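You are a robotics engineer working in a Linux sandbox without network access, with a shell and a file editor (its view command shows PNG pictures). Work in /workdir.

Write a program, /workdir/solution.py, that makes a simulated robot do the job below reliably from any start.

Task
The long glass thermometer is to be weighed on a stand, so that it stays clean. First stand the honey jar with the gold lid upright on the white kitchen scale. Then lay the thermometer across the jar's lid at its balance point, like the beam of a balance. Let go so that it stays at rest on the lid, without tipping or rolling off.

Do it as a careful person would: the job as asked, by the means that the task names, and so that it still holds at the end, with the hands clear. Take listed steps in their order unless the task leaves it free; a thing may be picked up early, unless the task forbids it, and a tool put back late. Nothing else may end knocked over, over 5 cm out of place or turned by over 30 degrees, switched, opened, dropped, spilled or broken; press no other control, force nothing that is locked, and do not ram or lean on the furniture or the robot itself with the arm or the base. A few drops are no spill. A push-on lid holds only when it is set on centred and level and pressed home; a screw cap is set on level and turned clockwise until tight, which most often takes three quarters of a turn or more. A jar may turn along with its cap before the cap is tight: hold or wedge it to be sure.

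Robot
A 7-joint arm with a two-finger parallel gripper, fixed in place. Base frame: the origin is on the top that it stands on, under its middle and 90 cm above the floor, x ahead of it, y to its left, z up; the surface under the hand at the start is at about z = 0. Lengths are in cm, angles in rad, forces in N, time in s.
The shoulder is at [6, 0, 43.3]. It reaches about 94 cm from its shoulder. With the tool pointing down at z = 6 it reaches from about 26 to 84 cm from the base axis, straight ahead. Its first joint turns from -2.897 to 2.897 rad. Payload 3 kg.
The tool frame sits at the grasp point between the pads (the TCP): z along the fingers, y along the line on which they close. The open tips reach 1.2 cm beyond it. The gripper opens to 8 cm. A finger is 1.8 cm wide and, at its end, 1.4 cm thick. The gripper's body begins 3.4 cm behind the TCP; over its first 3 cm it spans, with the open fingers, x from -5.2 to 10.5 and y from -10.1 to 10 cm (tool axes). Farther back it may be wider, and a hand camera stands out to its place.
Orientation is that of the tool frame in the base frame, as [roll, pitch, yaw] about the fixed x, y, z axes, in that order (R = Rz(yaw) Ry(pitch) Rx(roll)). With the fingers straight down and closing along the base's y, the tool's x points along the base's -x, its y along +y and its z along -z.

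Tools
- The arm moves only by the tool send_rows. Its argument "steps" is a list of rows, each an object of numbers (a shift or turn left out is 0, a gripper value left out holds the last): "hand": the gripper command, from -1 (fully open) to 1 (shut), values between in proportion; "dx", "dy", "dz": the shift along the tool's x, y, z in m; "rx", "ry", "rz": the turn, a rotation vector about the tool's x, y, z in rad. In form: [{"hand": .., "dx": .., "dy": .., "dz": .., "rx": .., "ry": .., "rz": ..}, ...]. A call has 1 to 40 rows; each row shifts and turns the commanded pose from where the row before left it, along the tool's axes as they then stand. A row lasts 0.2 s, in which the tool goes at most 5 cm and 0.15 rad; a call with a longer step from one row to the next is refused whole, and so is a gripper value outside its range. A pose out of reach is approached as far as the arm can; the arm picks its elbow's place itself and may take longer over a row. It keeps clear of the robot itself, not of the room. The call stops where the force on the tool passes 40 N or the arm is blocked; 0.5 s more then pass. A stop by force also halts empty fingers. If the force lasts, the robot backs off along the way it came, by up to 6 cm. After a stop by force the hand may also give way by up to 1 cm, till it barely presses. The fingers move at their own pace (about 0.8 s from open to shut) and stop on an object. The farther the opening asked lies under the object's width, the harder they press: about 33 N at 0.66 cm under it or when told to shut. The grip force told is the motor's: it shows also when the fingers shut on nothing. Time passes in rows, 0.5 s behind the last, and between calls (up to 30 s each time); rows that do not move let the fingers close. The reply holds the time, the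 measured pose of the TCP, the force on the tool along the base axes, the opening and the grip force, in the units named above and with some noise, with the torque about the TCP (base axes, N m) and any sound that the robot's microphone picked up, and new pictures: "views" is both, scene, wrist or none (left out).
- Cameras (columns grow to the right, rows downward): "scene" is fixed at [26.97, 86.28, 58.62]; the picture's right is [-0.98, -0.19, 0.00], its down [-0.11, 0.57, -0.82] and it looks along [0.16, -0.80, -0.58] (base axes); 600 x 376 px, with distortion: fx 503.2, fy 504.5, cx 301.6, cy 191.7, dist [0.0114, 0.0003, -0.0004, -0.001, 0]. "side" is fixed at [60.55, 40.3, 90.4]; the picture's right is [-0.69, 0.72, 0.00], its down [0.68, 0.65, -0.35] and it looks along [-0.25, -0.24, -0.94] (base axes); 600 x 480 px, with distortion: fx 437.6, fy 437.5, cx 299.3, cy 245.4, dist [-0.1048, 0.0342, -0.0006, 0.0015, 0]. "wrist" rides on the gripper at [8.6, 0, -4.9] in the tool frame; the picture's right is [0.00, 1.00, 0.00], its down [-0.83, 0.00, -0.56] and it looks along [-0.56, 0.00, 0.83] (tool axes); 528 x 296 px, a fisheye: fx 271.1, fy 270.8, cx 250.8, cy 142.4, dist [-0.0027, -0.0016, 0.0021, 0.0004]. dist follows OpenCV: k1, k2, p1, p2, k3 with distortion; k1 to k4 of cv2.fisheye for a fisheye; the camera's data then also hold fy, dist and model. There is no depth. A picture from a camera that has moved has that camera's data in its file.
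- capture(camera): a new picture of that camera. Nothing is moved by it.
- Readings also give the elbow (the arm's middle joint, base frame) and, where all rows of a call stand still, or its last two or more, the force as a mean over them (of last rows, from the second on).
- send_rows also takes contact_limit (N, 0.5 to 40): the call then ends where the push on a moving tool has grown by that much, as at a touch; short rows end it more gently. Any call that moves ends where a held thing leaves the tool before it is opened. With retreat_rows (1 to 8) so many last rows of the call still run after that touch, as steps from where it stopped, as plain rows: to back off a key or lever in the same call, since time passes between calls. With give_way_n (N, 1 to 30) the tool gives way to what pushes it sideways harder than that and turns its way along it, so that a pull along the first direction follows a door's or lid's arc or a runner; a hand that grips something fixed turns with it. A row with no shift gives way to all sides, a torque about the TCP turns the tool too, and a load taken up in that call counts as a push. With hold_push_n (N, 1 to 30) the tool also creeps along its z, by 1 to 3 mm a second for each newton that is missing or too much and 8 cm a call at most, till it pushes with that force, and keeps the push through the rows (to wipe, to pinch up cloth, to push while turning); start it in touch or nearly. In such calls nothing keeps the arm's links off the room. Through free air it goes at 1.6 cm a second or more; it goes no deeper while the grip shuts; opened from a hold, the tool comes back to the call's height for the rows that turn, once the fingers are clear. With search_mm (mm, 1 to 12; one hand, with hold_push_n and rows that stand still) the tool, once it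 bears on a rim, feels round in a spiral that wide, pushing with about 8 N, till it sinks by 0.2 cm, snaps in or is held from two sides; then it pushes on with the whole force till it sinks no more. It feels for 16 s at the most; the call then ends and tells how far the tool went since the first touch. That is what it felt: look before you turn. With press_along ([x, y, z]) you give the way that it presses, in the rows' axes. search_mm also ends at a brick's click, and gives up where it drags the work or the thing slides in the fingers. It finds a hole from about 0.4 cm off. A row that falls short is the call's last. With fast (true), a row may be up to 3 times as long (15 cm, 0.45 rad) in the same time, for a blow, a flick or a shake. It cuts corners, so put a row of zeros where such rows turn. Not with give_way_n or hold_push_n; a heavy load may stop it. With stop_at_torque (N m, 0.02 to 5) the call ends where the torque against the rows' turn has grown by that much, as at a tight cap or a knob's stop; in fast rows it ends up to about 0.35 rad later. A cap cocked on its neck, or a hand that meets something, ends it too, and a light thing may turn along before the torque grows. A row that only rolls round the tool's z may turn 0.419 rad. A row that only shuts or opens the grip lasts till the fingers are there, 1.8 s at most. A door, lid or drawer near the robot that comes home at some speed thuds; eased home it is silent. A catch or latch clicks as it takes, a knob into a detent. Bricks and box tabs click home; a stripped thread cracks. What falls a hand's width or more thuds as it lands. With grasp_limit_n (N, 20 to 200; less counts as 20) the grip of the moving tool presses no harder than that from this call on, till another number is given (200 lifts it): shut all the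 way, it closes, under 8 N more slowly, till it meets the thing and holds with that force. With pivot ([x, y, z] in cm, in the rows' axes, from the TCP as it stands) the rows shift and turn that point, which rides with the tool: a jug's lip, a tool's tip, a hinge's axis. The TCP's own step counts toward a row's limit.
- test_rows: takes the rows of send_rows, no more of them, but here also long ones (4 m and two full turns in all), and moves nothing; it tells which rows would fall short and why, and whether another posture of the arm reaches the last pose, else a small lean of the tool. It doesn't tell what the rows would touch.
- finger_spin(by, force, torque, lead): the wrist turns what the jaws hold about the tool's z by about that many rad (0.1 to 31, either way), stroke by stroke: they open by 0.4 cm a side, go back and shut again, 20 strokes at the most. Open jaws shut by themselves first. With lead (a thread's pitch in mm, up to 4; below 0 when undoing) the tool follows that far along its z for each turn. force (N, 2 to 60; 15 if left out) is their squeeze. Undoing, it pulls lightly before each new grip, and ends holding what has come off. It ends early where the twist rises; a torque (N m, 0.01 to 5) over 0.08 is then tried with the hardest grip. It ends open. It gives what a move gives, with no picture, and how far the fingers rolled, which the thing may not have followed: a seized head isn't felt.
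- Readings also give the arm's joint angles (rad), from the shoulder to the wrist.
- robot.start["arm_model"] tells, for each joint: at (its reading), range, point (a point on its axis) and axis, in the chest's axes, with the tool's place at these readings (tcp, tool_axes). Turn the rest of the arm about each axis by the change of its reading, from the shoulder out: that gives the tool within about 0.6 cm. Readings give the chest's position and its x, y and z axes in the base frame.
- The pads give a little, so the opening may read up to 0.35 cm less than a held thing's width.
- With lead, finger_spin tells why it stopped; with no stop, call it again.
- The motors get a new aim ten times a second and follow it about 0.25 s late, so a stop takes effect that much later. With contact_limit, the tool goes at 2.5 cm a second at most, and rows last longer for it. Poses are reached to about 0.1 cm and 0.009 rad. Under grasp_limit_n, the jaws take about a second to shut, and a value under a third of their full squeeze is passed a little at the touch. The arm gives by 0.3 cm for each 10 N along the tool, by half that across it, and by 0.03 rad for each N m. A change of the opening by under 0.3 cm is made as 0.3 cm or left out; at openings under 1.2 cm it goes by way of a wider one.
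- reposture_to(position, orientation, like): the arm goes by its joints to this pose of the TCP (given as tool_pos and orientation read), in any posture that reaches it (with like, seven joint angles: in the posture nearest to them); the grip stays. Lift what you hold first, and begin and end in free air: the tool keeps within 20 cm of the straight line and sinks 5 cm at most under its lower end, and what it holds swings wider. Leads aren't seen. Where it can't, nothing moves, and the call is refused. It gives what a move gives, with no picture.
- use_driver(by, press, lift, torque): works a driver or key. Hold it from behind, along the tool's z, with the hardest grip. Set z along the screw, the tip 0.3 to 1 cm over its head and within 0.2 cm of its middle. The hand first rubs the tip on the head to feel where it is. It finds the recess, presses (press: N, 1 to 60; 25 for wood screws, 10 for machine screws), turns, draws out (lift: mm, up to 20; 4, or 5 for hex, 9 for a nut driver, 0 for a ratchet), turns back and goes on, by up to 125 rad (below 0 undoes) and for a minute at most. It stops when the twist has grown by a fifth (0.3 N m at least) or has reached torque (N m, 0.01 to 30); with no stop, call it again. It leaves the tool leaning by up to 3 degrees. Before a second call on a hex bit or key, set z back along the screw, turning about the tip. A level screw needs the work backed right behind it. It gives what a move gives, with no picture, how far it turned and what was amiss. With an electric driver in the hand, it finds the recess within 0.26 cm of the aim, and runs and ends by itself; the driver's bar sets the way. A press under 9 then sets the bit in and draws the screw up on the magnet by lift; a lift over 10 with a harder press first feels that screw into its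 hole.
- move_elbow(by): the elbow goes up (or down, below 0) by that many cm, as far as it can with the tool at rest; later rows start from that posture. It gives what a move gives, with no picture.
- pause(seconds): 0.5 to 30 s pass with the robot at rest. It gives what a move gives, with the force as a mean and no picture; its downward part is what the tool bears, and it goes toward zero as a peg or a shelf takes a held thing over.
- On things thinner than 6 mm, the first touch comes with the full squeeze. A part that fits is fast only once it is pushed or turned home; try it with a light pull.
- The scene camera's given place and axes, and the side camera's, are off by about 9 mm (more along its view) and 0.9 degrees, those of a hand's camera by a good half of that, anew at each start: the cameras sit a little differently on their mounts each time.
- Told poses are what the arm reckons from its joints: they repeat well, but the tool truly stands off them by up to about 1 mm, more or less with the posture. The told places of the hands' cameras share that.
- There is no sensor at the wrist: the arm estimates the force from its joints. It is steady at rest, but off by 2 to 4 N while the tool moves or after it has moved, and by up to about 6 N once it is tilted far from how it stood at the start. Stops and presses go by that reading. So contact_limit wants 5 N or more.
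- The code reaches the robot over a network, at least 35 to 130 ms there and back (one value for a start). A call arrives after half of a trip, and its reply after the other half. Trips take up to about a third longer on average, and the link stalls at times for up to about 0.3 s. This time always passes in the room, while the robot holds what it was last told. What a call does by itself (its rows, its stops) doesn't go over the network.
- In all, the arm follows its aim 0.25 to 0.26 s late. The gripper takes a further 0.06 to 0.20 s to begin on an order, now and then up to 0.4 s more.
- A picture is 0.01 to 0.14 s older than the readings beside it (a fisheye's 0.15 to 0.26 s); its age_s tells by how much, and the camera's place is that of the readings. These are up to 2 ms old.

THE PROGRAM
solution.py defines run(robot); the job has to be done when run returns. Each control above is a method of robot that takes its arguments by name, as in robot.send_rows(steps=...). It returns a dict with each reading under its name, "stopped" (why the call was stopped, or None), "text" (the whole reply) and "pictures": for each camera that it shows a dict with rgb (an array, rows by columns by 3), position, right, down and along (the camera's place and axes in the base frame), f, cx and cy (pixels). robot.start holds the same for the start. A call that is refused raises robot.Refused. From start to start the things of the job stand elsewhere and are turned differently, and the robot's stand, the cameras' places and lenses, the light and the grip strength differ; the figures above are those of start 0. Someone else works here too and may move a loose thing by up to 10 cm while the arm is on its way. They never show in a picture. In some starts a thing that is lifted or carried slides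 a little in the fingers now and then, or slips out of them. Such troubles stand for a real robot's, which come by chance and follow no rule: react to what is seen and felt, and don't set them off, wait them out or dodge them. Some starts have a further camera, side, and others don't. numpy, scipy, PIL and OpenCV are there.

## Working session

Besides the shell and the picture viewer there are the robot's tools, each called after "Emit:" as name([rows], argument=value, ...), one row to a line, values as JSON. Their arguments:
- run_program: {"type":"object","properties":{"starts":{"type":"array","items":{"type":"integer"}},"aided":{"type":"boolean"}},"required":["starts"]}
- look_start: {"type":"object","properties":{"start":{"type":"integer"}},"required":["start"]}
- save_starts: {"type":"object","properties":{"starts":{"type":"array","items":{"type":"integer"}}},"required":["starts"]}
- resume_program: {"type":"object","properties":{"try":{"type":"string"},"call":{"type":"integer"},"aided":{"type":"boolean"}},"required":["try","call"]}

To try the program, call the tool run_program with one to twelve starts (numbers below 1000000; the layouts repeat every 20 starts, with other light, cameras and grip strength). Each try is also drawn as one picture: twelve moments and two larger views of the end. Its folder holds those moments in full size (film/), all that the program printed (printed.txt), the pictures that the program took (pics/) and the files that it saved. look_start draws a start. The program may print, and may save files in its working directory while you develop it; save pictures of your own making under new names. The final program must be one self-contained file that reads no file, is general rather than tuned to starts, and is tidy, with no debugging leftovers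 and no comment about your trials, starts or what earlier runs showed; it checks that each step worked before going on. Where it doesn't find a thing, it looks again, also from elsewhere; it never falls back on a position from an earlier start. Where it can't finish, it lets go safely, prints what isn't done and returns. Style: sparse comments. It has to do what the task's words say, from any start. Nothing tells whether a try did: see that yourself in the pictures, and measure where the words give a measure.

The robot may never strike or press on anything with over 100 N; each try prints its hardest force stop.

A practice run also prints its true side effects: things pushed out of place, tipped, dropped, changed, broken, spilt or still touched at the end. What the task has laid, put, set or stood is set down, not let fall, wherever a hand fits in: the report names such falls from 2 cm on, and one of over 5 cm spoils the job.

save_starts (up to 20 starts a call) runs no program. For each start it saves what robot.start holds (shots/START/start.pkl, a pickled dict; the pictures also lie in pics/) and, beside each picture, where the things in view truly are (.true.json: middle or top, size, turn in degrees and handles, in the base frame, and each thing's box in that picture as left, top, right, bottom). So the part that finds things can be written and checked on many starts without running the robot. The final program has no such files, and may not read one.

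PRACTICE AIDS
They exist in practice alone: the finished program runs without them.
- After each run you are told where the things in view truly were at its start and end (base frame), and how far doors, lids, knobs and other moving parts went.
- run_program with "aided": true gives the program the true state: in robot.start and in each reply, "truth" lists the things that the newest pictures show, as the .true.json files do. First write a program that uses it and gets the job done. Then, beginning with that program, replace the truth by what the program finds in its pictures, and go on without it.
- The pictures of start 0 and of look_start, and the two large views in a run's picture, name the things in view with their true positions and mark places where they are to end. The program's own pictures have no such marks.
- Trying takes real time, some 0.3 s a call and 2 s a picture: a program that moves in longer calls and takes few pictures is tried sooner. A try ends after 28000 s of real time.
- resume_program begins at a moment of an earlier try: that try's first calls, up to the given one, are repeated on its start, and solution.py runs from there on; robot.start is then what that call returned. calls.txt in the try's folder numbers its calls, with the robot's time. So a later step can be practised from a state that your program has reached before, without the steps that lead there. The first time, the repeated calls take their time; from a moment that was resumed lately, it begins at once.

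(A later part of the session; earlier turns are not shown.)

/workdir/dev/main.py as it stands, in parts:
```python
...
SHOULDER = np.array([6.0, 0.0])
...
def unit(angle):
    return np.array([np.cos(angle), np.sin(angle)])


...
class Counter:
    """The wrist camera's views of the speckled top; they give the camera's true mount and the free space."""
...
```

```bash
cd /workdir/dev && wc -l main.py && sed -n 1,430p main.py
```

```text
856 main.py
"""Stands the honey jar on the kitchen scale and balances the thermometer on its lid.

Lengths are in cm and angles in rad, in the base frame; the counter is the level z = 0.
"""
from collections import namedtuple
from functools import partial
from itertools import product

import cv2
import numpy as np
from scipy.optimize import least_squares
from scipy.spatial.transform import Rotation

SCALE_HALF, SCALE_TOP, PAN_SHIFT = (11.0, 8.5), 1.8, 1.8
JAR_RADIUS, JAR_HEIGHT = 3.5, 10.0
LID_RADIUS, LID_EDGE, LID_SKIRT = 2.89, 0.15, 1.45
STAND_TOP = SCALE_TOP + JAR_HEIGHT
# Places on the thermometer ("rod"), from its middle towards the yellow collar.
ROD_BULB, ROD_STRIP, ROD_BALANCE, ROD_COLLAR = -14.25, -10.2, 0.7, 12.9
ROD_HALF, ROD_RADIUS = 15.0, 0.55

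SHOULDER = np.array([6.0, 0.0])
LEAN, LEAN_BEHIND = -0.35, 6.4  # at this pitch the wrist camera sees straight down, so far behind the TCP
LOOK_HEIGHT, SURVEY_HEIGHT = 27.0, 32.0
LID_GRIP, ROD_GRIP = -1.35, 1.3  # TCP height over the lid's top, and over what the rod lies on
JAR_CARRY, ROD_CARRY = STAND_TOP + LID_GRIP + 2.7, STAND_TOP + ROD_GRIP + 3.5
OVERHANG = 6.5  # how far a handle may stand out from the foot of its thing

Find = namedtuple('Find', 'score xy angle z')


class Unfinished(Exception):
    pass


def unit(angle):
    return np.array([np.cos(angle), np.sin(angle)])


def across(u):
    return np.array([-u[1], u[0]])


def heading(v):
    return np.arctan2(v[1], v[0])


def wrap(angle, period=2 * np.pi):
    return (angle + period / 2) % period - period / 2


def at(xy, z):
    return np.array([xy[0], xy[1], z], float)


def apart(a, b):
    return np.linalg.norm(a[:2] - b[:2])


def blur(image, sigma):
    return cv2.GaussianBlur(image, (0, 0), sigma)


def shrink(mask, rows, cols):
    return cv2.erode(mask.astype(np.uint8), np.ones((rows, cols))) > 0


class Grid:
    """A level raster around `centre`; s runs along `angle`, t across it."""

    def __init__(self, centre, half_length, half_width, cell, angle=0.0):
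        self.centre, self.cell, self.angle = np.array(centre[:2], float), cell, angle
        self.s, self.t = (np.arange(-round(h / cell), round(h / cell) + 1) * cell for h in (half_length, half_width))
        self.axes = np.array([unit(angle), across(unit(angle))])

    def xy(self, col, row):
        return self.centre + (np.stack([col, row], -1) * self.cell + [self.s[0], self.t[0]]) @ self.axes

    def points(self, z):
        xy = self.xy(*np.meshgrid(np.arange(len(self.s)), np.arange(len(self.t))))
        return np.dstack([xy, np.full(xy.shape[:2], z)])

    def within(self, reach):
        return (np.hypot(*np.meshgrid(self.s, self.t)) <= reach).astype(np.uint8)

    def lookup(self, mask, points, outside):
        cells = np.rint(((points[..., :2] - self.centre) @ self.axes.T - [self.s[0], self.t[0]]) / self.cell)
        col, row = np.moveaxis(np.clip(cells, -1, mask.shape[::-1]).astype(int) + 1, -1, 0)
        return np.pad(mask, 1, constant_values=outside)[row, col]


class View:
    """A picture with its camera; `mount` corrects the told pose (a turn and a shift in camera axes)."""

    def __init__(self, picture, mount=np.zeros(6)):
        self.rgb = np.asarray(picture['rgb'], np.float32)
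        self.told_axes = np.column_stack([picture[k] for k in ('right', 'down', 'along')])
        self.told_place = np.array(picture['position'], float)
        self.focal = np.array([picture['f'], picture.get('fy', picture['f'])])
        self.middle = np.array([picture['cx'], picture['cy']])
        self.dist = np.r_[picture.get('dist', []), np.zeros(5)]
        self.fisheye = picture.get('model') == 'fisheye'
        self.remount(mount)

    def remount(self, mount):
        self.axes = self.told_axes @ Rotation.from_rotvec(mount[:3]).as_matrix()
        self.place = self.told_place + self.told_axes @ mount[3:]

    def project(self, points):
        x, y, z = np.moveaxis((points - self.place) @ self.axes, -1, 0)
        k = self.dist
        if self.fisheye:
            r = np.hypot(x, y) + 1e-9
            a = np.arctan2(r, z)
            gain = a * np.polyval([k[3], k[2], k[1], k[0], 1], a * a) / r
            u, v, seen = x * gain, y * gain, a < 1.05
        else:
            x, y = x / np.maximum(z, 1e-3), y / np.maximum(z, 1e-3)
            q = x * x + y * y
            gain = np.polyval([k[4], k[1], k[0], 1], q)
            u = x * gain + 2 * k[2] * x * y + k[3] * (q + 2 * x * x)
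            v = y * gain + 2 * k[3] * x * y + k[2] * (q + 2 * y * y)
            seen = q < 1.5
        pixels = np.stack([u, v], -1) * self.focal + self.middle
        return pixels, seen & np.all((pixels >= 0) & (pixels <= np.array(self.rgb.shape[1::-1]) - 1), -1)

    def sample(self, points):
        pixels, seen = self.project(points)
        pixels = np.where(seen[..., None], pixels, 0).astype(np.float32)
        return cv2.remap(self.rgb, pixels, None, cv2.INTER_LINEAR) * seen[..., None], seen

    def on_level(self, rays, z):
        return self.place + rays * ((z - self.place[2]) / rays[..., 2])[..., None]


def brightness(rgb):
    return np.log(rgb.mean(-1) + 12)


def goldness(rgb):
    r, g, b = np.moveaxis(rgb, -1, 0)
    return np.maximum(np.minimum(r, g) - b, 0) / (np.maximum(r, g) + 20)


def redness(rgb):
    r, g, b = np.moveaxis(rgb, -1, 0)
    return np.maximum(r - g - abs(g - b), 0) / (r + 20)


def box_mean(cell, image, s=0.0, t=0.0, length=0.0, width=0.0):
    """For each cell, the mean over a box whose middle lies s along and t across from it."""
    image = cv2.blur(image, tuple(2 * int(d / cell / 2) + 1 for d in (length, width)))
    if s or t:
        image = cv2.warpAffine(image, np.array([[1, 0, -s / cell], [0, 1, -t / cell]]), image.shape[::-1])
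    return image


def best_match(view, grid, z, degrees, pattern, reach):
    """Slides and turns a pattern over the top-down picture of the level z."""
    rgb, seen = view.sample(grid.points(z))
    maps = np.dstack([brightness(rgb), goldness(rgb), redness(rgb), seen]).astype(np.float32)
    size = seen.shape[::-1]
    near = grid.within(reach)
    best = Find(-np.inf, grid.centre, grid.angle, z)
    for turn in degrees:
        warp = cv2.getRotationMatrix2D(((size[0] - 1) / 2, (size[1] - 1) / 2), float(turn), 1)
        score = pattern(*cv2.split(cv2.warpAffine(maps, warp, size)), partial(box_mean, grid.cell))
        _, top, _, cell = cv2.minMaxLoc(score, near)
        if top > best.score:
            xy = grid.xy(*cv2.invertAffineTransform(warp) @ [*cell, 1])
            best = Find(top, xy, grid.angle + np.radians(turn), z)
    return best


def scale_pattern(light, gold, red, seen, box):
    """A bright rectangle on a darker ground."""
    a, b = SCALE_HALF
    inside = box(seen, length=2, width=2) > 0.99
    fall_s = np.tanh((box(light, s=-0.35, length=0.6) - box(light, s=0.35, length=0.6)) / 0.8) * inside
    fall_t = np.tanh((box(light, t=-0.35, width=0.6) - box(light, t=0.35, width=0.6)) / 0.8) * inside
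    return (box(fall_s, s=a, width=2 * b - 3) - box(fall_s, s=-a, width=2 * b - 3)
            + box(fall_t, t=b, length=2 * a - 3) - box(fall_t, t=-b, length=2 * a - 3)) / 4


def rod_pattern(light, gold, red, seen, box):
    """A thin bright strip with a red bulb at one end and a yellow collar at the other."""
    inside = box(seen, length=1, width=2.6) > 0.99

    def ridge(image, length, width, typical):
        image = box(image, length=length, width=width)
        flank = np.maximum(box(image, t=1.0, width=0.6), box(image, t=-1.0, width=0.6))
        return np.tanh((image - flank) / typical) * inside

    line = ridge(light, 0, 0.5, 0.8)
    strip = box(line, s=(ROD_STRIP + ROD_COLLAR) / 2, length=ROD_COLLAR - ROD_STRIP)
    start = box(line, s=ROD_STRIP + 0.5, length=1) - box(line, s=ROD_STRIP - 0.5, length=1)
    ends = box(ridge(gold, 0.7, 0.7, 0.3), s=ROD_COLLAR) + box(ridge(red, 1.2, 0.4, 0.25), s=ROD_BULB)
    return 0.4 * strip + 0.1 * start + 0.25 * ends


def lying_lid_pattern(light, gold, red, seen, box):
    """A narrow gold band with red honey behind it."""
    faces = sum(box(gold, s=s, length=0.8, width=5.4) for s in (-1.25, 1.25))
    ends = sum(box(gold, t=t, length=1.3, width=1) for t in (-3.5, 3.5))
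    honey = box(red, s=-3.2, length=1.4, width=6) - box(red, s=2, length=2, width=6)
    return (box(gold, length=1.3, width=5.4) - (faces + ends) / 4) * np.tanh(np.maximum(honey, 0) / 0.06)


def find_scale(view, near, reach, least=0.55):
    grid = Grid(near, reach + 15, reach + 15, 0.35)
    rough = best_match(view, grid, SCALE_TOP, np.arange(0, 180, 3), scale_pattern, reach)
    grid = Grid(rough.xy, 14, 12, 0.1, rough.angle)
    scale = best_match(view, grid, SCALE_TOP, np.arange(-2, 2.1, 0.5), scale_pattern, 1)
    return scale if scale.score > least else None


def off_scale(scale, xy):
    """How far places lie outside the scale's outline; below 0 on it."""
    s, t = (abs((xy - scale.xy) @ u) for u in (unit(scale.angle), across(unit(scale.angle))))
    return np.maximum(s - SCALE_HALF[0], t - SCALE_HALF[1])


def display_side(view, scale):
    """Above 0 if the dark display and key lie at the end that the scale's angle points to."""
    grid = Grid(scale.xy, 10, 7.5, 0.1, scale.angle)
    rgb, seen = view.sample(grid.points(SCALE_TOP))
    dark = cv2.morphologyEx(brightness(rgb), cv2.MORPH_BLACKHAT, np.ones((35, 35)))
    ahead, behind = seen & (grid.s > 6), seen & (grid.s < -6)
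    return dark[ahead].mean() - dark[behind].mean() if min(ahead.mean(), behind.mean()) > 0.1 else 0.0


def find_rod(view, near, reach, level=0.0, least=0.4):
    z = level + ROD_RADIUS
    rough = best_match(view, Grid(near, reach + 17, reach + 17, 0.22), z, np.arange(0, 360, 2), rod_pattern, reach)
    rod = best_match(view, Grid(rough.xy, 18, 3, 0.05, rough.angle), z, np.arange(-1.6, 1.7, 0.2), rod_pattern, 1)
    return rod if rod.score > least else None


def balance_point(rod):
    return rod.xy + ROD_BALANCE * unit(rod.angle)


def outward_along(thing):
    return heading(thing.xy) + wrap(thing.angle - heading(thing.xy), np.pi)


def strip_profile(rgb, t):
    """The strip's offset and contrast in a top-down picture, and its numerals and tints lengthwise."""
    light = brightness(rgb)
    section = cv2.blur(light.mean(1)[None], (11, 1))[0]
    row = np.argmax(section)
    band = abs(t - t[row]) < 0.17
    shade, colour = light[band].mean(0)[None], np.log(rgb[band].mean(0) + 12)
    tints = cv2.blur(np.diff(colour).T, (15, 1))
    numerals = (blur(shade, 2) - blur(shade, 10))[0]
    return t[row], section[row] - section.min(), numerals, tints - np.median(tints, 1, keepdims=True)


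def rod_stayed(before, after, rod, grip):
    """Whether two close views show the rod in the same place, lengthwise too."""
    grid = Grid(grip - 3 * unit(outward_along(rod)), 4.8, 1.1, 0.05, rod.angle)
    pictures, seen = zip(*(view.sample(grid.points(rod.z)) for view in (before, after)))
    (t0, contrast0, numerals0, tints0), (t1, contrast1, numerals1, tints1) = (
        strip_profile(rgb[:, np.all(seen, (0, 1))], grid.t) for rgb in pictures)
    if contrast0 < 0.5:
        return True
    shift = np.argmax(np.correlate(numerals0, numerals1[18:-18])) - 18
    return contrast1 > contrast0 / 2 and abs(t1 - t0) < 0.4 and abs(shift) < 8 and abs(tints1 - tints0).max() < 0.08


def find_lid(view, near, reach, z=(JAR_HEIGHT + STAND_TOP) / 2):
    """The middle of the lid's top; its height follows from its apparent size."""
    grid = Grid(near, reach + 6, reach + 6, 0.2)
    rgb, _ = view.sample(grid.points(z))
    radius = np.hypot(*np.mgrid[-25:26, -25:26]) * grid.cell
    disc, ring = radius < LID_RADIUS, (radius > LID_RADIUS + 0.5) & (radius < LID_RADIUS + 2)
    score = cv2.filter2D(goldness(rgb), -1, disc / disc.sum() - ring / ring.sum())
    cell = cv2.minMaxLoc(score, grid.within(reach))[3]
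    lid = max((fit_lid(view, at(xy, z)) for xy in (grid.xy(*cell), near)), key=lambda found: found.score)
    slack = 0.6 + 0.07 * np.linalg.norm(view.place - at(lid.xy, z))
    return lid if lid.score > 0.45 and abs(lid.z - z) < slack else None


def fit_lid(view, guess):
    """Fits the outline: the top rim on the far side, the skirt's rim on the near side."""
    spokes = np.array([at(unit(a), 0) for a in np.linspace(0, 2 * np.pi, 90, endpoint=False)])
    radii = np.arange(LID_RADIUS - 1.2, LID_RADIUS + 1.2, 0.04)
    top = guess
    for _ in range(3):
        drop = np.where(spokes @ (view.place - top) > LID_RADIUS, LID_SKIRT, LID_EDGE)
        points = (top - np.outer(drop, [0, 0, 1]))[:, None] + spokes[:, None] * radii[:, None]
        rgb, seen = view.sample(points)
        gold = cv2.blur(goldness(rgb), (7, 1))
        fall = (gold[:, :-10] - gold[:, 10:]) * shrink(seen, 1, 19)[:, 5:-5]
        good = fall.max(1) > 0.1
        if good.sum() < 15:
            return Find(0.0, top[:2], 0.0, top[2])
        rays = points[np.arange(len(spokes)), fall.argmax(1) + 5][good] - view.place

        def miss(c):
            return np.linalg.norm(view.on_level(rays, c[2] - drop[good])[:, :2] - c[:2], axis=1) - LID_RADIUS

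        top = least_squares(lambda c: np.r_[miss(c), 0.05 * (c[2] - guess[2])], top, loss='soft_l1', f_scale=0.05).x
    in_view = max(seen[:, len(radii) // 2].sum(), len(spokes) / 2)
    return Find(np.sum(abs(miss(top)) < 0.15) / in_view, top[:2], 0.0, top[2])


def find_lying_lid(view, near, reach):
    """The middle of the lid of a jar on its side; the angle points from the jar's bottom to the lid."""
    grid = Grid(near, reach + 6, reach + 6, 0.25)
    rough = best_match(view, grid, JAR_RADIUS, np.arange(0, 360, 8), lying_lid_pattern, reach)
    grid = Grid(rough.xy, 7, 7, 0.1, rough.angle)
    lid = best_match(view, grid, JAR_RADIUS, np.arange(-8, 9), lying_lid_pattern, 1)
    return lid if lid.score > 0.1 else None


def find_jar(view, near, reach):
    return find_lid(view, near, reach) or find_lying_lid(view, near, reach)


def matching_patches(a, b, half=15, search=18):
    """Yields pairs of cells at which two top-down pictures show the same speckles."""
    edge = half + search
    for row in range(edge, a.shape[0] - edge, 26):
        for col in range(edge, a.shape[1] - edge, 26):
            patch = a[row - half:row + half + 1, col - half:col + half + 1]
            if not patch.all() or not b[row, col]:
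                continue
            area = b[row - edge:row + edge + 1, col - edge:col + edge + 1]
            score = cv2.matchTemplate(area, patch, cv2.TM_CCOEFF_NORMED)
            _, top, _, (c, r) = cv2.minMaxLoc(score)
            if top > 0.45 and np.sum(score > 0.7 * top) < 25 and min(c, r) > 0 and max(c, r) < 2 * search:
                dc, dr = ((p[0] - p[2]) / (2 * (p[0] - 2 * p[1] + p[2]))
                          for p in (score[r, c - 1:c + 2], score[r - 1:r + 2, c]))
                yield (col, row), (col + c + dc - search, row + r + dr - search)


class Counter:
    """The wrist camera's views of the speckled top; they give the camera's true mount and the free space."""

    def __init__(self, centre):
        self.grid = Grid(centre, 48, 48, 0.16)
        self.mount = np.zeros(6)
        self.views, self.ties = [], []

    def grain(self, view):
        rgb, seen = view.sample(self.grid.points(0.0))
        light = brightness(rgb)
        return (blur(light, 0.8) - blur(light, 3)) * shrink(seen, 13, 13)

    def add(self, view):
        grain = self.grain(view)
        for old in self.views[-4:] if len(self.views) < 8 else []:
            cells = np.array(list(matching_patches(grain, self.grain(old))))
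            if len(cells) > 5:
                here, there = (np.c_[self.grid.xy(*cells[:, k].T), np.zeros(len(cells))] for k in (0, 1))
                self.ties.append((view, (here - view.place) @ view.axes, old, old.project(there)[0]))
        self.views.append(view)
        self.mount = least_squares(self.misfit, self.mount, loss='cauchy', f_scale=0.7).x
        self.misfit(self.mount)

    def misfit(self, mount):
        for view in self.views:
            view.remount(mount)
        errors = [(b.project(a.on_level(rays @ a.axes.T, 0.0))[0] - pixels).ravel() for a, rays, b, pixels in self.ties]
        return np.concatenate([mount / [0.01, 0.01, 0.01, 0.5, 0.5, 0.5], *errors])

    def bare_masks(self):
        """For each view, where it shows the same speckles as a view from another place."""
        grains = [np.tanh(g / (blur(abs(g), 5) + 0.005)) for g in map(self.grain, self.views)]
        power = [blur(g * g, 4) + 0.05 for g in grains]
        masks = [np.zeros(g.shape, np.uint8) for g in grains]
        for i, j in zip(*np.triu_indices(len(grains), 1)):
            if np.linalg.norm(self.views[i].place - self.views[j].place) > 6:
                same = blur(grains[i] * grains[j], 4) > 0.5 * np.sqrt(power[i] * power[j])
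                masks[i] |= same
                masks[j] |= same
        for step, size in ((cv2.MORPH_CLOSE, 9), (cv2.MORPH_OPEN, 21), (cv2.MORPH_ERODE, 7)):
            disc = cv2.getStructuringElement(cv2.MORPH_ELLIPSE, (size, size))
            masks = [cv2.morphologyEx(mask, step, disc) for mask in masks]
        return [mask > 0 for mask in masks]

    def obstacles(self, scale, jar):
        """Two tests of places: whether anything stands there, and whether anything tall may stand or hang there."""
        ground = self.grid.points(0.0)
        margin = off_scale(scale, ground[..., :2])
        masks = [mask | (margin < 2.5) for mask in self.bare_masks()]
        bare = np.any(masks, 0)
        doubt = cv2.distanceTransform(bare.astype(np.uint8), cv2.DIST_L2, 5) * self.grid.cell < OVERHANG
        columns, hidden = ground[doubt], False
        for z in np.arange(5.0, 24.0, 2.0):
            crossed = [self.grid.lookup(mask, view.on_level(columns + [0, 0, z] - view.place, 0.0), False)
                       for view, mask in zip(self.views, masks) if view.place[2] > z + 2]
            hidden = hidden | ~np.any(crossed, 0)
        doubt[doubt] = hidden
        doubt |= np.linalg.norm(ground[..., :2] - jar, axis=-1) < JAR_RADIUS + 1.5
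        return (partial(self.grid.lookup, mask, outside=True) for mask in (~bare | (margin < 1), doubt))


def outline(yaw, *boxes):
    """Points that fill boxes (from, to, half width) lying along `yaw`."""
    return np.concatenate([Grid((a + b) / 2 * unit(yaw), (b - a) / 2, w, 0.5, yaw).points(0)[..., :2].reshape(-1, 2)
                           for a, b, w in boxes])


class Arm:
    """Moves the hand with its fingers straight down; at `yaw` the wrist camera looks that way."""

    def __init__(self, robot):
        self.robot, self.state = robot, robot.start
        self.take_reading()

    def take_reading(self):
        self.place = np.array(self.state['tool_pos'], float)
        self.axes = Rotation.from_euler('xyz', self.state['orientation']).as_matrix()

    @property
    def gap(self):
        return self.state['finger_gap']

    @staticmethod
    def feasible(xy, yaw):
        """The nearest yaw that the last joint allows at this place."""
        bearing = heading(xy[:2] - SHOULDER)
        return bearing + np.clip(wrap(yaw - bearing - 0.78) + 0.78, -1.9, 3.45)

    def swing(self, place, yaw, pitch=0.0):
        q, bearing, yaw = self.state['joint angles'], heading(place[:2] - SHOULDER), self.feasible(place, yaw)
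        orientation = [np.pi, pitch, float(wrap(yaw + np.pi))]
        like = [float(v) for v in (bearing, q[1], 0, q[3], 0, q[5], bearing - yaw)]
```

```bash
cd /workdir/dev && sed -n 430,900p main.py
```

```text
        like = [float(v) for v in (bearing, q[1], 0, q[3], 0, q[5], bearing - yaw)]
        try:
            self.state = self.robot.reposture_to(position=place.tolist(), orientation=orientation, like=like)
        except self.robot.Refused:
            return False
        if self.state['stopped']:
            self.take_reading()
            return False
        self.place, self.axes = place.copy(), Rotation.from_euler('xyz', orientation).as_matrix()
        return True

    def move(self, place, step=3.0, **limits):
        """Goes in a straight line and tells whether it got there."""
        way = place - self.place
        count = int(np.clip(np.ceil(np.linalg.norm(way) / step), 1, 40))
        row = dict(zip(('dx', 'dy', 'dz'), (way @ self.axes / count / 100).tolist()))
        self.state = self.robot.send_rows(steps=[row] * count, **limits)
        arrived = not self.state['stopped'] and np.linalg.norm(self.state['tool_pos'] - place) < 0.6
        self.place = place.copy() if arrived else np.array(self.state['tool_pos'], float)
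        return arrived

    def rise(self, z, step=3.0):
        return self.place[2] >= z or self.move(at(self.place, z), step)

    def touch_down(self, floor, step, xy=None):
        """Lowers the hand till it meets something twice at the same height; False if nothing is met."""
        goal, last = at(self.place if xy is None else xy, floor), np.inf
        for _ in range(4):
            if self.move(goal, step, contact_limit=5.5):
                return False
            if last - self.place[2] < 0.3:
                break
            last = self.place[2]
        return True

    def set_down(self, expected):
        """Lowers a held thing, slowly over the last part, and tells whether it came to rest."""
        early = self.place[2] > expected + 1 and self.touch_down(expected + 0.8, step=0.4)
        return early or self.touch_down(expected - 1.8, step=0.1)

    def set_gap(self, gap, rows=2, **limits):
        self.state = self.robot.send_rows(steps=[{'hand': 1 - gap / 4}] * rows, **limits)

    def wait(self, seconds):
        self.state = self.robot.pause(seconds=seconds)

    def picture(self):
        self.state = self.robot.send_rows(steps=[{'dx': 0.0}] * 2, views='wrist')
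        return self.state['pictures']['wrist']


class Job:
    def __init__(self, robot):
        self.robot, self.arm = robot, Arm(robot)
        self.fixed_cameras = [name for name in robot.start['pictures'] if name != 'wrist']
        self.counter = self.scale = self.lid = self.rod = None
        self.picked_at = None
        self.jar_stands = False
        self.bumps, self.doubts = [], {}

    @property
    def pan(self):
        return self.scale.xy - PAN_SHIFT * unit(self.scale.angle)

    def look(self):
        return View(self.arm.picture(), self.counter.mount)

    def overview(self):
        view = self.look()
        self.counter.add(view)
        return view

    def look_at(self, xy, yaw, height):
        """A view of the place from about the given side, with the arm neither folded up nor stretched out."""
        self.arm.rise(22)
        for distance, turn in product((10.5, 15, 21), sorted(np.arange(-3.0, 3.1, 0.2), key=abs)):
            place = xy - distance * unit(yaw + turn)
            usable = abs(wrap(self.arm.feasible(place, yaw + turn) - yaw - turn)) < 0.01
            if usable and 42 < np.linalg.norm(place) < 70 and self.arm.swing(at(place, height), yaw + turn):
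                break
        return self.overview()

    def spot(self, find):
        """A rough place of a thing, from the fixed cameras."""
        for name in self.fixed_cameras:
            view = View(self.robot.capture(camera=name)['pictures'][name])
            found = find(view, view.on_level(view.axes[:, 2], 0.0), 45)
            if found:
                return found
        return None

    def locate(self, name, find, last, side=None):
        """Looks where a thing was last seen, then with the fixed cameras and from other sides."""
        for turn in (0.0, 1.2, -1.2, 2.4, 0.6):
            if turn or not last:
                last = self.spot(find) or last
            near = last.xy if last else self.counter.grid.centre + 12 * unit(2 * turn)
            yaw = side(last) if last and side else heading(near)
            found = find(self.look_at(near, yaw + turn, LOOK_HEIGHT), near, 14 if last and not turn else 35)
            if found:
                return found
        raise Unfinished(f'the {name} was not found')

    def survey(self):
        self.scale, self.lid, self.rod = things = [self.spot(find) for find in (find_scale, find_lid, find_rod)]
        scene = View(self.robot.start['pictures']['scene'])
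        places = [thing.xy for thing in things if thing] or [scene.on_level(scene.axes[:, 2], 0.0)[:2]]
        bearing = heading(np.mean(places, 0))
        self.counter = Counter(56 * unit(bearing))
        self.arm.set_gap(8)
        for turn in (0.0, 1.4, 2.8):
            if self.arm.swing(at(50 * unit(bearing), SURVEY_HEIGHT), bearing + turn):
                self.overview()
        near, reach = (self.scale.xy, 14) if self.scale else (self.counter.grid.centre, 40)
        finds = [find_scale(view, near, reach) for view in self.counter.views]
        best = max(filter(None, finds), key=lambda found: found.score, default=None)
        self.scale = best or self.locate('scale', find_scale, self.scale)
        if sum(display_side(view, self.scale) for view in self.counter.views) < 0:
            self.scale = self.scale._replace(angle=self.scale.angle + np.pi)

    def adopt_scale(self, found):
        if found:
            self.scale = found._replace(angle=self.scale.angle + wrap(found.angle - self.scale.angle, np.pi))
        return found is not None

    def track_scale(self, view):
        return self.adopt_scale(find_scale(view, self.scale.xy, 13, least=0.35))

    def jar_on_pan(self, view):
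        """Whether the view shows the jar standing on the scale, near the middle of the pan."""
        lid = find_lid(view, self.lid.xy, 13, STAND_TOP)
        self.track_scale(view)
        stands = lid is not None and abs(lid.z - STAND_TOP) < 0.9 and apart(lid.xy, self.pan) < 2.5
        if stands:
            self.lid = lid
        return stands

    def release_jar(self, grip=LID_GRIP):
        """Opens and lifts a little; a lid that clings to a pad is pressed off it."""
        arm, rest = self.arm, self.arm.place
        arm.set_gap(8, rows=4)
        for press in (0.4, 0.5, 0.6, 0.7):
            before = find_lid(self.look(), rest, 3, rest[2] - grip)
            arm.move(rest + [0, 0, 1.2], step=0.4)
            after = find_lid(self.look(), rest, 3, rest[2] - grip)
            if before and after and after.z < before.z + 0.5:
                return
            arm.move(rest - [0, 0, press], step=0.3)

    def let_go(self):
        """Opens gently, so that a round thing settles between the fingers, and lifts them clear."""
        arm = self.arm
        if arm.gap < 2:
            arm.set_gap(1.6, rows=5)
            arm.set_gap(4, rows=4)
        elif self.picked_at is not None:
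            self.release_jar()
        self.picked_at = None
        arm.rise(arm.place[2] + 4, step=1)

    def put_back(self):
        """Sets what the hand still holds down where it was picked up, and lets go."""
        arm, home = self.arm, self.picked_at
        arm.wait(1)
        if home is not None and arm.gap > 0.5:
            if apart(arm.place, home) > 0.5:
                arm.rise(JAR_CARRY if arm.gap > 4 else ROD_CARRY, step=1)
                arm.move(at(home, arm.place[2]), step=1.5)
            arm.set_down(home[2])
        self.let_go()

    def grip_jar(self, yaw):
        arm = self.arm
        arm.set_gap(8)
        if not arm.swing(at(self.lid.xy, 23), yaw):
            return False
        for height, step, slack in ((3.5, 2, 1.5), (LID_GRIP, 1, 0.6)):
            aim = self.lid
            if not arm.move(at(aim.xy, aim.z + height), step, contact_limit=7):
                return False
            now = find_lid(self.look(), aim.xy, 12, aim.z)
            self.lid = now or aim
            if not now or apart(now.xy, aim.xy) > slack:
                return False
        self.picked_at = arm.place
        arm.set_gap(0, grasp_limit_n=200)
        return 5.2 < arm.gap < 6.6

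    def holds_jar(self):
        z = self.arm.place[2] - LID_GRIP
        lid = find_lid(self.look(), self.arm.place, 2, z)
        return self.arm.gap > 5.2 and lid is not None and abs(lid.z - z) < 0.5

    def carry_jar(self):
        """Tells whether the jar was set down on the pan."""
        arm = self.arm
        for z in (arm.place[2] + 1.2, JAR_CARRY):
            if not (arm.move(at(arm.place, z), step=0.6) and self.holds_jar()):
                return False
        for _ in range(4):
            if not arm.move(at(self.pan, JAR_CARRY), step=1.5):
                return False
            if not self.track_scale(self.look()):
                if not self.adopt_scale(self.spot(find_scale)):
                    return False
            elif apart(self.pan, arm.place) < 0.8:
                touched = arm.set_down(STAND_TOP + LID_GRIP)
                self.track_scale(self.look())
                if touched and apart(self.pan, arm.place) < 2:
                    return True
                if arm.gap < 5.2 or not arm.rise(JAR_CARRY, step=0.6):
                    return False
        return False

    def jar_lies_still(self):
        """Measures a fallen jar from straight above, till two looks agree."""
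        for turn in (1.5, 0.0, 1.5, 0.0):
            aim, yaw = self.lid, heading(self.lid.xy) + turn
            if self.arm.swing(at(aim.xy + LEAN_BEHIND * unit(yaw), LOOK_HEIGHT), yaw, LEAN):
                now = find_jar(self.look(), aim.xy, 14)
                self.lid = now or aim
                if now and apart(now.xy, aim.xy) < 0.6:
                    return now.z == JAR_RADIUS and now.score > 0.15
        return False

    def right_jar(self):
        """Lifts a fallen jar lightly by its lid, so that it swings upright between the pads."""
        arm = self.arm
        arm.set_gap(8)
        if not (self.jar_lies_still() and arm.swing(at(self.lid.xy, 22), outward_along(self.lid))):
            return
        arm.touch_down(JAR_RADIUS + 0.5, step=1)
        if arm.place[2] > JAR_RADIUS + SCALE_TOP + 0.8:
            return
        arm.set_gap(0, grasp_limit_n=20)
        if 5.2 < arm.gap < 6.6:
            middle = self.lid.xy - 4.5 * unit(self.lid.angle)
            self.lid = self.lid._replace(xy=middle)
            if arm.move(at(middle, arm.place[2] + 7.3), step=0.4):
                arm.set_down(JAR_HEIGHT + 0.5)
                self.release_jar(grip=0.0)
        arm.set_gap(8, rows=4)
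        arm.rise(arm.place[2] + 4, step=1)

    def stand_jar(self):
        for turn in (0.0, 0.0, 0.0, 0.0, 0.7, -0.7, 0.0, 1.4, 0.0, 0.0):
            self.lid = self.locate('jar', find_jar, self.lid)
            self.jar_stands = self.jar_on_pan(self.counter.views[-1])
            if self.jar_stands:
                return
            if self.lid.z == JAR_RADIUS:
                self.right_jar()
            elif self.grip_jar(heading(self.lid.xy) + turn) and self.carry_jar():
                self.let_go()
                self.lid = self.lid._replace(xy=self.pan)
            else:
                self.put_back()
                self.lid = self.lid._replace(xy=self.arm.place[:2])
                self.adopt_scale(self.locate('scale', find_scale, self.scale))
        raise Unfinished('the jar could not be set on the pan')

    def find_room(self, spots, shape):
        """The first of the spots where `shape` is least hindered, and whether it is clear there."""
        for looks_left in (3, 2, 1, 0):
            _, in_doubt = self.counter.obstacles(self.scale, self.lid.xy)
            doubts = in_doubt(spots[:, None] + shape)
            bumped = [any(apart(spot, bump) < 3 for bump in self.bumps) for spot in spots]
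            best = np.argmin(doubts.sum(1) + 1000 * np.array(bumped))
            if not doubts[best].any() or not looks_left or not self.look_down(spots[best], shape[doubts[best]]):
                return spots[best], not doubts[best].any() and not bumped[best]

    def look_down(self, spot, offsets):
        """Looks straight down on the outermost of the places spot + offsets, unless that was done before."""
        outer = offsets[np.argmax(np.linalg.norm(offsets, axis=1))]
        group = offsets[np.linalg.norm(offsets - outer, axis=1) < 7]
        outward = unit(heading(group.mean(0)))
        camera = spot + group.mean(0) + outward * 0.5
        yaw = self.arm.feasible(camera, heading(-outward))
        place = at(camera + LEAN_BEHIND * unit(yaw), LOOK_HEIGHT)
        if any(apart(view.place, camera) < 1.5 for view in self.counter.views) or np.linalg.norm(place[:2]) < 40:
            return False
        return self.arm.swing(place, yaw, LEAN) and self.overview() is not None

    def lower_to_rod(self, grip, height, step):
        level = self.rod.z - ROD_RADIUS
        touched = self.arm.touch_down(level + height, step, grip)
        if touched and self.arm.place[2] > level + 2.8:
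            self.bumps.append(grip)
        return not touched or self.arm.place[2] < level + ROD_GRIP + 0.3

    def new_doubt(self, check):
        """False if this check failed before and a fresh look then showed the rod in the same place."""
        last, self.doubts[check] = self.doubts.get(check), self.rod.xy
        return last is None or apart(last, self.rod.xy) > 0.5

    def grip_rod(self, grip, watch):
        """With `watch`, it makes sure on the way down that the rod has not been moved."""
        arm, rod = self.arm, self.rod
        arm.set_gap(3)
        if not (arm.swing(at(grip, LOOK_HEIGHT), outward_along(rod)) and self.lower_to_rod(grip, 8.5, step=1.5)):
            return False
        if watch:
            above = self.look()
            now = find_rod(above, rod.xy, 12, least=0.3)
            if now and apart(now.xy, rod.xy) < 1.5 and abs(wrap(now.angle - rod.angle)) < 0.05:
                side = across(unit(now.angle))
                grip = grip + side * ((now.xy - grip) @ side)
            elif self.new_doubt('above'):
                return False
        if not self.lower_to_rod(grip, ROD_GRIP, step=0.5):
            return False
        if watch and not rod_stayed(above, self.look(), rod, grip) and self.new_doubt('between the fingers'):
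            return False
        self.picked_at = arm.place
        arm.set_gap(0, grasp_limit_n=20)
        return self.holds_rod()

    def holds_rod(self):
        return 0.6 < self.arm.gap < 1.5

    def pull_rod_clear(self, grip, hand, stem):
        """Draws the gripped rod over the counter to where the hand has room over its balance point."""
        arm, balance = self.arm, balance_point(self.rod)
        taken, in_doubt = self.counter.obstacles(self.scale, self.lid.xy)
        shifts = np.array([r * unit(a) for r in range(3, 14) for a in np.linspace(0, 2 * np.pi, 24, endpoint=False)])
        cost = in_doubt(balance + shifts[:, None] + np.r_[hand, stem]).sum(1) + 0.1 * np.hypot(*shifts.T)
        for part in (0.33, 0.67, 1.0):
            way = part * shifts[:, None]
            cost += in_doubt(grip + way + hand).sum(1) + 5 * taken(balance + way + stem).sum(1)
        start = arm.place
        if arm.move(start + [0, 0, 0.3]):
            arm.move(arm.place + at(shifts[np.argmin(cost)], 0), step=0.5, contact_limit=7)
        self.rod = self.rod._replace(xy=self.rod.xy + arm.place[:2] - start[:2])
        arm.touch_down(ROD_GRIP, step=0.3)

    def carry_rod(self, offset):
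        """Tells whether the rod, held `offset` from its balance point, was set down across the lid."""
        arm = self.arm
        for z, step in ((arm.place[2] + 1.5, 0.5), (ROD_CARRY, 2)):
            if not (arm.move(at(arm.place, z), step) and self.holds_rod()):
                return False
        for _ in range(4):
            if not (arm.move(at(self.lid.xy + offset, ROD_CARRY), step=2) and self.holds_rod()):
                return False
            self.jar_stands = self.jar_on_pan(self.look())
            if not self.jar_stands:
                return False
            if apart(self.lid.xy + offset, arm.place) < 1:
                arm.move(at(self.lid.xy + offset, STAND_TOP + ROD_GRIP + 1.2), step=1)
                touched = arm.touch_down(STAND_TOP + ROD_GRIP - 0.8, step=0.1)
                lid = find_lid(self.look(), self.lid.xy, 5, STAND_TOP)
                if touched and not (lid and apart(lid.xy, self.lid.xy) > 0.8):
                    return True
                arm.rise(ROD_CARRY, step=1)
        return False

    def lay_rod(self, grip, watch):
        """Tells whether the rod left the hand over the lid."""
        if self.grip_rod(grip, watch) and self.carry_rod(grip - balance_point(self.rod)):
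            self.let_go()
        else:
            self.put_back()
        self.rod = self.rod._replace(xy=self.arm.place[:2])
        return apart(self.rod.xy, self.lid.xy) < LID_RADIUS + 1.6

    def fetch_rod(self):
        """Lays the rod on the lid or, where the hand has no room to take it, pulls it clear first."""
        self.arm.set_gap(8)
        self.rod = self.locate('thermometer', find_rod, self.rod, outward_along)
        if off_scale(self.scale, balance_point(self.rod)) < 0:
            self.rod = find_rod(self.counter.views[-1], self.rod.xy, 4, SCALE_TOP) or self.rod
        yaw, balance = outward_along(self.rod), balance_point(self.rod)
        hand, stem = outline(yaw, (-3.3, 3.3, 10.5), (-11, 5.2, 3)), outline(yaw, (-ROD_HALF, ROD_HALF, 0.5))
        spots = balance + np.outer(sorted(np.arange(-13, 13.1, 0.5), key=abs), unit(yaw))
        grip, clear = self.find_room(spots[:7], np.r_[hand, stem])
        if not clear:
            grip, _ = self.find_room(spots, hand)
        if apart(grip, balance) < 1.6:
            return self.lay_rod(grip, watch=self.rod.z < SCALE_TOP)
        if self.grip_rod(grip, watch=False):
            self.pull_rod_clear(grip, hand, stem)
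        self.let_go()
        return False

    def rod_on_lid(self):
        """The rod, if it is seen lying still on the lid."""
        for turn in (0.0, np.pi):
            view = self.look_at(self.lid.xy, heading(self.lid.xy) + turn, SURVEY_HEIGHT)
            self.jar_on_pan(view)
            first = find_rod(view, self.lid.xy, 5, STAND_TOP)
            for _ in range(3 if first else 0):
                self.arm.wait(3)
                second = find_rod(self.look(), self.lid.xy, 5, STAND_TOP)
                if second and apart(first.xy, second.xy) < 0.25:
                    return second
                first = second or first
        return None

    def work(self):
        self.survey()
        laid = False
        for _ in range(12):
            if not self.jar_stands:
                self.stand_jar()
            rod = self.rod_on_lid() if laid else None
            if not rod:
                laid = self.fetch_rod()
            elif apart(balance_point(rod), self.lid.xy) < 1.2:
                return
            else:
                self.rod = rod
                self.lay_rod(balance_point(rod), watch=False)
        raise Unfinished('too many attempts failed')


def run(robot):
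    job = Job(robot)
    try:
        job.work()
        print('Done: the jar stands on the scale and the thermometer rests on its lid.')
    except (Unfinished, robot.Refused) as reason:
        left = 'the thermometer is not balanced on the lid'
        print(f"Not done ({reason}): {left if job.jar_stands else 'the jar is not on the scale and ' + left}.")
    finally:
        if job.picked_at is not None:
            job.put_back()
        job.arm.rise(22)
```

```bash
cd /workdir/dev && cp main.py main_v3.py && python - <<'E'
s=open('main.py').read()
s=s.replace("""            middle = self.lid.xy - 4.5 * unit(self.lid.angle)
""","""            outward = self.lid.xy - 4.5 * unit(self.lid.angle) - SHOULDER
            middle = SHOULDER + outward * min(1, EASY_REACH / np.linalg.norm(outward))
""")
s=s.replace("""SHOULDER = np.array([6.0, 0.0])
""","""SHOULDER, EASY_REACH = np.array([6.0, 0.0]), 73.0
""")
open('main.py','w').write(s)
E
diff main_v3.py main.py; cat topple.py; echo ------; cat topple_run.py; echo -----; cat trace.py; echo ----; diff <(cat main_v3.py trace.py topple.py topple_run.py) ../solution.py && echo same
```

```text
22c22
< SHOULDER = np.array([6.0, 0.0])
---
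> SHOULDER, EASY_REACH = np.array([6.0, 0.0]), 73.0
666c666,667
<             middle = self.lid.xy - 4.5 * unit(self.lid.angle)
---
>             outward = self.lid.xy - 4.5 * unit(self.lid.angle) - SHOULDER
>             middle = SHOULDER + outward * min(1, EASY_REACH / np.linalg.norm(outward))

def lay_down(job, d):
    arm = job.arm
    job.lid = job.locate('jar', find_lid, job.lid)
    b = heading(job.lid.xy - SHOULDER)
    yaw = b + wrap(d + np.pi / 2 - b, np.pi)
    job.grip_jar(yaw) or job.grip_jar(yaw)
    arm.move(arm.place + [0, 0, 1.6], 0.6)
    rot = at(across(unit(d)), 0) * 0.85
    row = dict(zip(('rx', 'ry', 'rz'), (rot @ arm.axes / 10).tolist()))
    arm.state = job.robot.send_rows(steps=[row] * 10, pivot=[0, 0, 3.8]); arm.take_reading()
    arm.touch_down(6, 0.3)
    arm.set_gap(8, rows=4)
    arm.move(arm.place - 7 * arm.axes[:, 2], 1)
    arm.rise(22); job.picked_at = None
    arm.swing(at(job.lid.xy, 27), b)
    arm.wait(4)
------

_work = Job.work
def _topple_work(self):
    survey = self.survey
    def s():
        survey()
        rng = np.random.default_rng(int(abs(self.lid.xy[0]) * 1e4))
        d = rng.uniform(-np.pi, np.pi)
        if abs(wrap(d - 2.36)) < 0.9: d += np.pi
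        lay_down(self, d); print('TOPPLE', round(np.degrees(d)), self.arm.state['clock'])
    self.survey = s
    _work(self)
Job.work = _topple_work
-----


# ---- development trace, not part of the final program ----
import pickle as _pk, time as _tm
_J = []
def _f(v):
    if isinstance(v, Find): return '<%.2f %.2f,%.2f %.0fd z%.2f>' % (v.score, *v.xy[:2], np.degrees(v.angle), v.z)
    if isinstance(v, np.ndarray): return str(v.round(2).tolist()) if v.size < 5 else 'arr'
    if isinstance(v, tuple): return ' '.join(map(_f, v))
    if isinstance(v, (float, np.floating)): return '%.2f' % v
    return str(v) if isinstance(v, (bool, np.bool_, type(None), int)) else '.'
_out = open('trace.txt', 'w')
def _wrap(owner, name, show=False):
    fn = owner[name] if isinstance(owner, dict) else getattr(owner, name)
    def g(*a, **k):
        r = fn(*a, **k)
        s = _J[0].arm.state if _J else {}
        line = '%6.1f %s(%s) -> %s' % (s.get('clock', 0), name, _f(tuple(a[1:])), _f(r))
        if owner is Arm: line += ' p%s F%s gap %s q%s %s' % (s['tool_pos'], s['ft_force'], s['finger_gap'], np.round(s['joint angles'], 1).tolist(), (s['stopped'] or '')[:70])
        print(line, file=_out, flush=True)
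        if show and (show is True or not r): print(line)
        return r
    owner.__setitem__(name, g) if isinstance(owner, dict) else setattr(owner, name, g)
for _n in ('find_scale', 'find_lid', 'find_rod', 'display_side', 'find_lying_lid'): _wrap(globals(), _n)
_wrap(globals(), 'rod_stayed', 'bad')
for _n in ('move', 'touch_down', 'set_gap'): _wrap(Arm, _n)
_wrap(Arm, 'swing', 'bad')
for _n in ('grip_jar', 'holds_jar', 'carry_jar', 'grip_rod', 'carry_rod'): _wrap(Job, _n, 'bad')
for _n in ('pull_rod_clear', 'rod_on_lid', 'new_doubt', 'jar_lies_still'): _wrap(Job, _n, True)
for _n in ('look_down', 'lay_rod', 'locate', 'spot', 'find_room', 'put_back', 'jar_on_pan', 'stand_jar', 'fetch_rod', 'release_jar', 'right_jar'): _wrap(Job, _n)
_init = Job.__init__
def _i(self, robot):
    _init(self, robot); _J[:] = [self]
Job.__init__ = _i
_run = run
def run(robot):
    try: _run(robot)
    finally:
        j = _J[0]
        print('clock', j.arm.state['clock'], 'views', len(j.counter.views))
        _pk.dump(dict(centre=j.counter.grid.centre, mount=j.counter.mount, scale=tuple(j.scale), lid=tuple(j.lid), rod=tuple(j.rod),
                      views=[{**v.__dict__, 'rgb': v.rgb.astype(np.uint8)} for v in j.counter.views]), open('state.pkl', 'wb'))
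----
same
```

```bash
cd /workdir/dev && cat main.py trace.py topple.py topple_run.py > ../solution.py
```

```text
(no output)
```

Emit:
run_program(starts=[87])

```text
start 87: the program ran to its end; ended at 189 s after 94 calls; force stops 0; side effects: none; picture: runs/033_start87/film.png
truly, at the start (base frame, cm): honey jar middle [65.3, 47.7, 4.8], turned 113.0 degrees; kitchen scale pan top [36.6, 27.0, 1.8], turned -135.0 degrees; lab thermometer middle [56.6, 22.4, 0.6], turned 37.0 degrees; lid middle [65.3, 47.7, 9.3], turned 113.0 degrees; kitchen scale tare button middle [25.4, 30.5, 1.9], slid to -0.0 (shut 0.0, open 0.2); kitchen scale middle [35.4, 28.3, 0.9], turned -135.0 degrees
truly, at the end (base frame, cm): honey jar middle [36.4, 27.3, 6.6], turned 113.0 degrees; kitchen scale pan top [36.6, 27.0, 1.8], turned -135.0 degrees; lab thermometer middle [35.2, 26.5, 12.3], turned 37.0 degrees; lid middle [36.4, 27.3, 11.1], turned 113.0 degrees; kitchen scale tare button middle [25.4, 30.5, 1.9], slid to -0.0 (shut 0.0, open 0.2); kitchen scale middle [35.4, 28.3, 0.9], turned -135.0 degrees
truly, parts that move: kitchen scale tare button slides from 0 (shut) to 2 (open) mm: -0 at the start, -0 to -0 on the way, -0 at the end; kettle lid turns from 0 (shut) to 82 (open) degrees: -0 at the start, -0 to -0 on the way, -0 at the end; kettle switch turns from 0 (shut) to 14 (open) degrees: 0 at the start, 0 to 0 on the way, 0 at the end; narrow top drawer slides from 0 (shut) to 420 (open) mm: 0 at the start, 0 to 0 on the way, 0 at the end
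TOPPLE 43 53.6
 126.0 rod_stayed(. <0.76 56.49,22.52 37d z0.55> [57.09, 22.89]) -> False
 126.0 new_doubt(.) -> True
 126.0 grip_rod([57.05, 22.93] True) -> False
 188.6 rod_on_lid() -> <0.53 35.11,26.70 36d z12.35>
Done: the jar stands on the scale and the thermometer rests on its lid.
clock 188.6 views 9
```

```bash
cd /workdir/dev && python - <<'E'
import ast,re,collections
s=open('main.py').read()
t=ast.parse(s)
print('long lines',[i+1 for i,l in enumerate(s.splitlines()) if len(l)>120])
print('trailing ws',[i+1 for i,l in enumerate(s.splitlines()) if l!=l.rstrip()])
words=collections.Counter(re.findall(r'[A-Za-z_][A-Za-z_0-9]*',s))
for n in ast.walk(t):
    if isinstance(n,(ast.FunctionDef,ast.ClassDef)) and words[n.name]<2: print('unused def',n.name)
    if isinstance(n,ast.Name) and isinstance(n.ctx,ast.Store) and words[n.id]<2: print('unused',n.id,n.lineno)
    if isinstance(n,ast.alias) and words[n.asname or n.name]<2: print('unused import',n.name)
for f in ast.walk(t):
    if isinstance(f,ast.FunctionDef):
        st={n.id for n in ast.walk(f) if isinstance(n,ast.Name) and isinstance(n.ctx,ast.Store)}|{a.arg for a in f.args.args}
        ld={n.id for n in ast.walk(f) if isinstance(n,ast.Name) and isinstance(n.ctx,ast.Load)}
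        u=st-ld-{'_','self'}
        if u: print(f.name,u)
print([l for l in s.splitlines() if re.search(r'open\(|pickle|truth|imwrite|print\(',l)])
E
cp main.py ../solution.py; md5sum main.py ../solution.py
```

```text
long lines []
trailing ws []
unused def run
scale_pattern {'gold', 'red'}
lying_lid_pattern {'seen', 'light'}
["        print('Done: the jar stands on the scale and the thermometer rests on its lid.')", '        print(f"Not done ({reason}): {left if job.jar_stands else \'the jar is not on the scale and \' + left}.")']
a037448c21b1ff429a80768f9cc16f0d  main.py
a037448c21b1ff429a80768f9cc16f0d  ../solution.py
```

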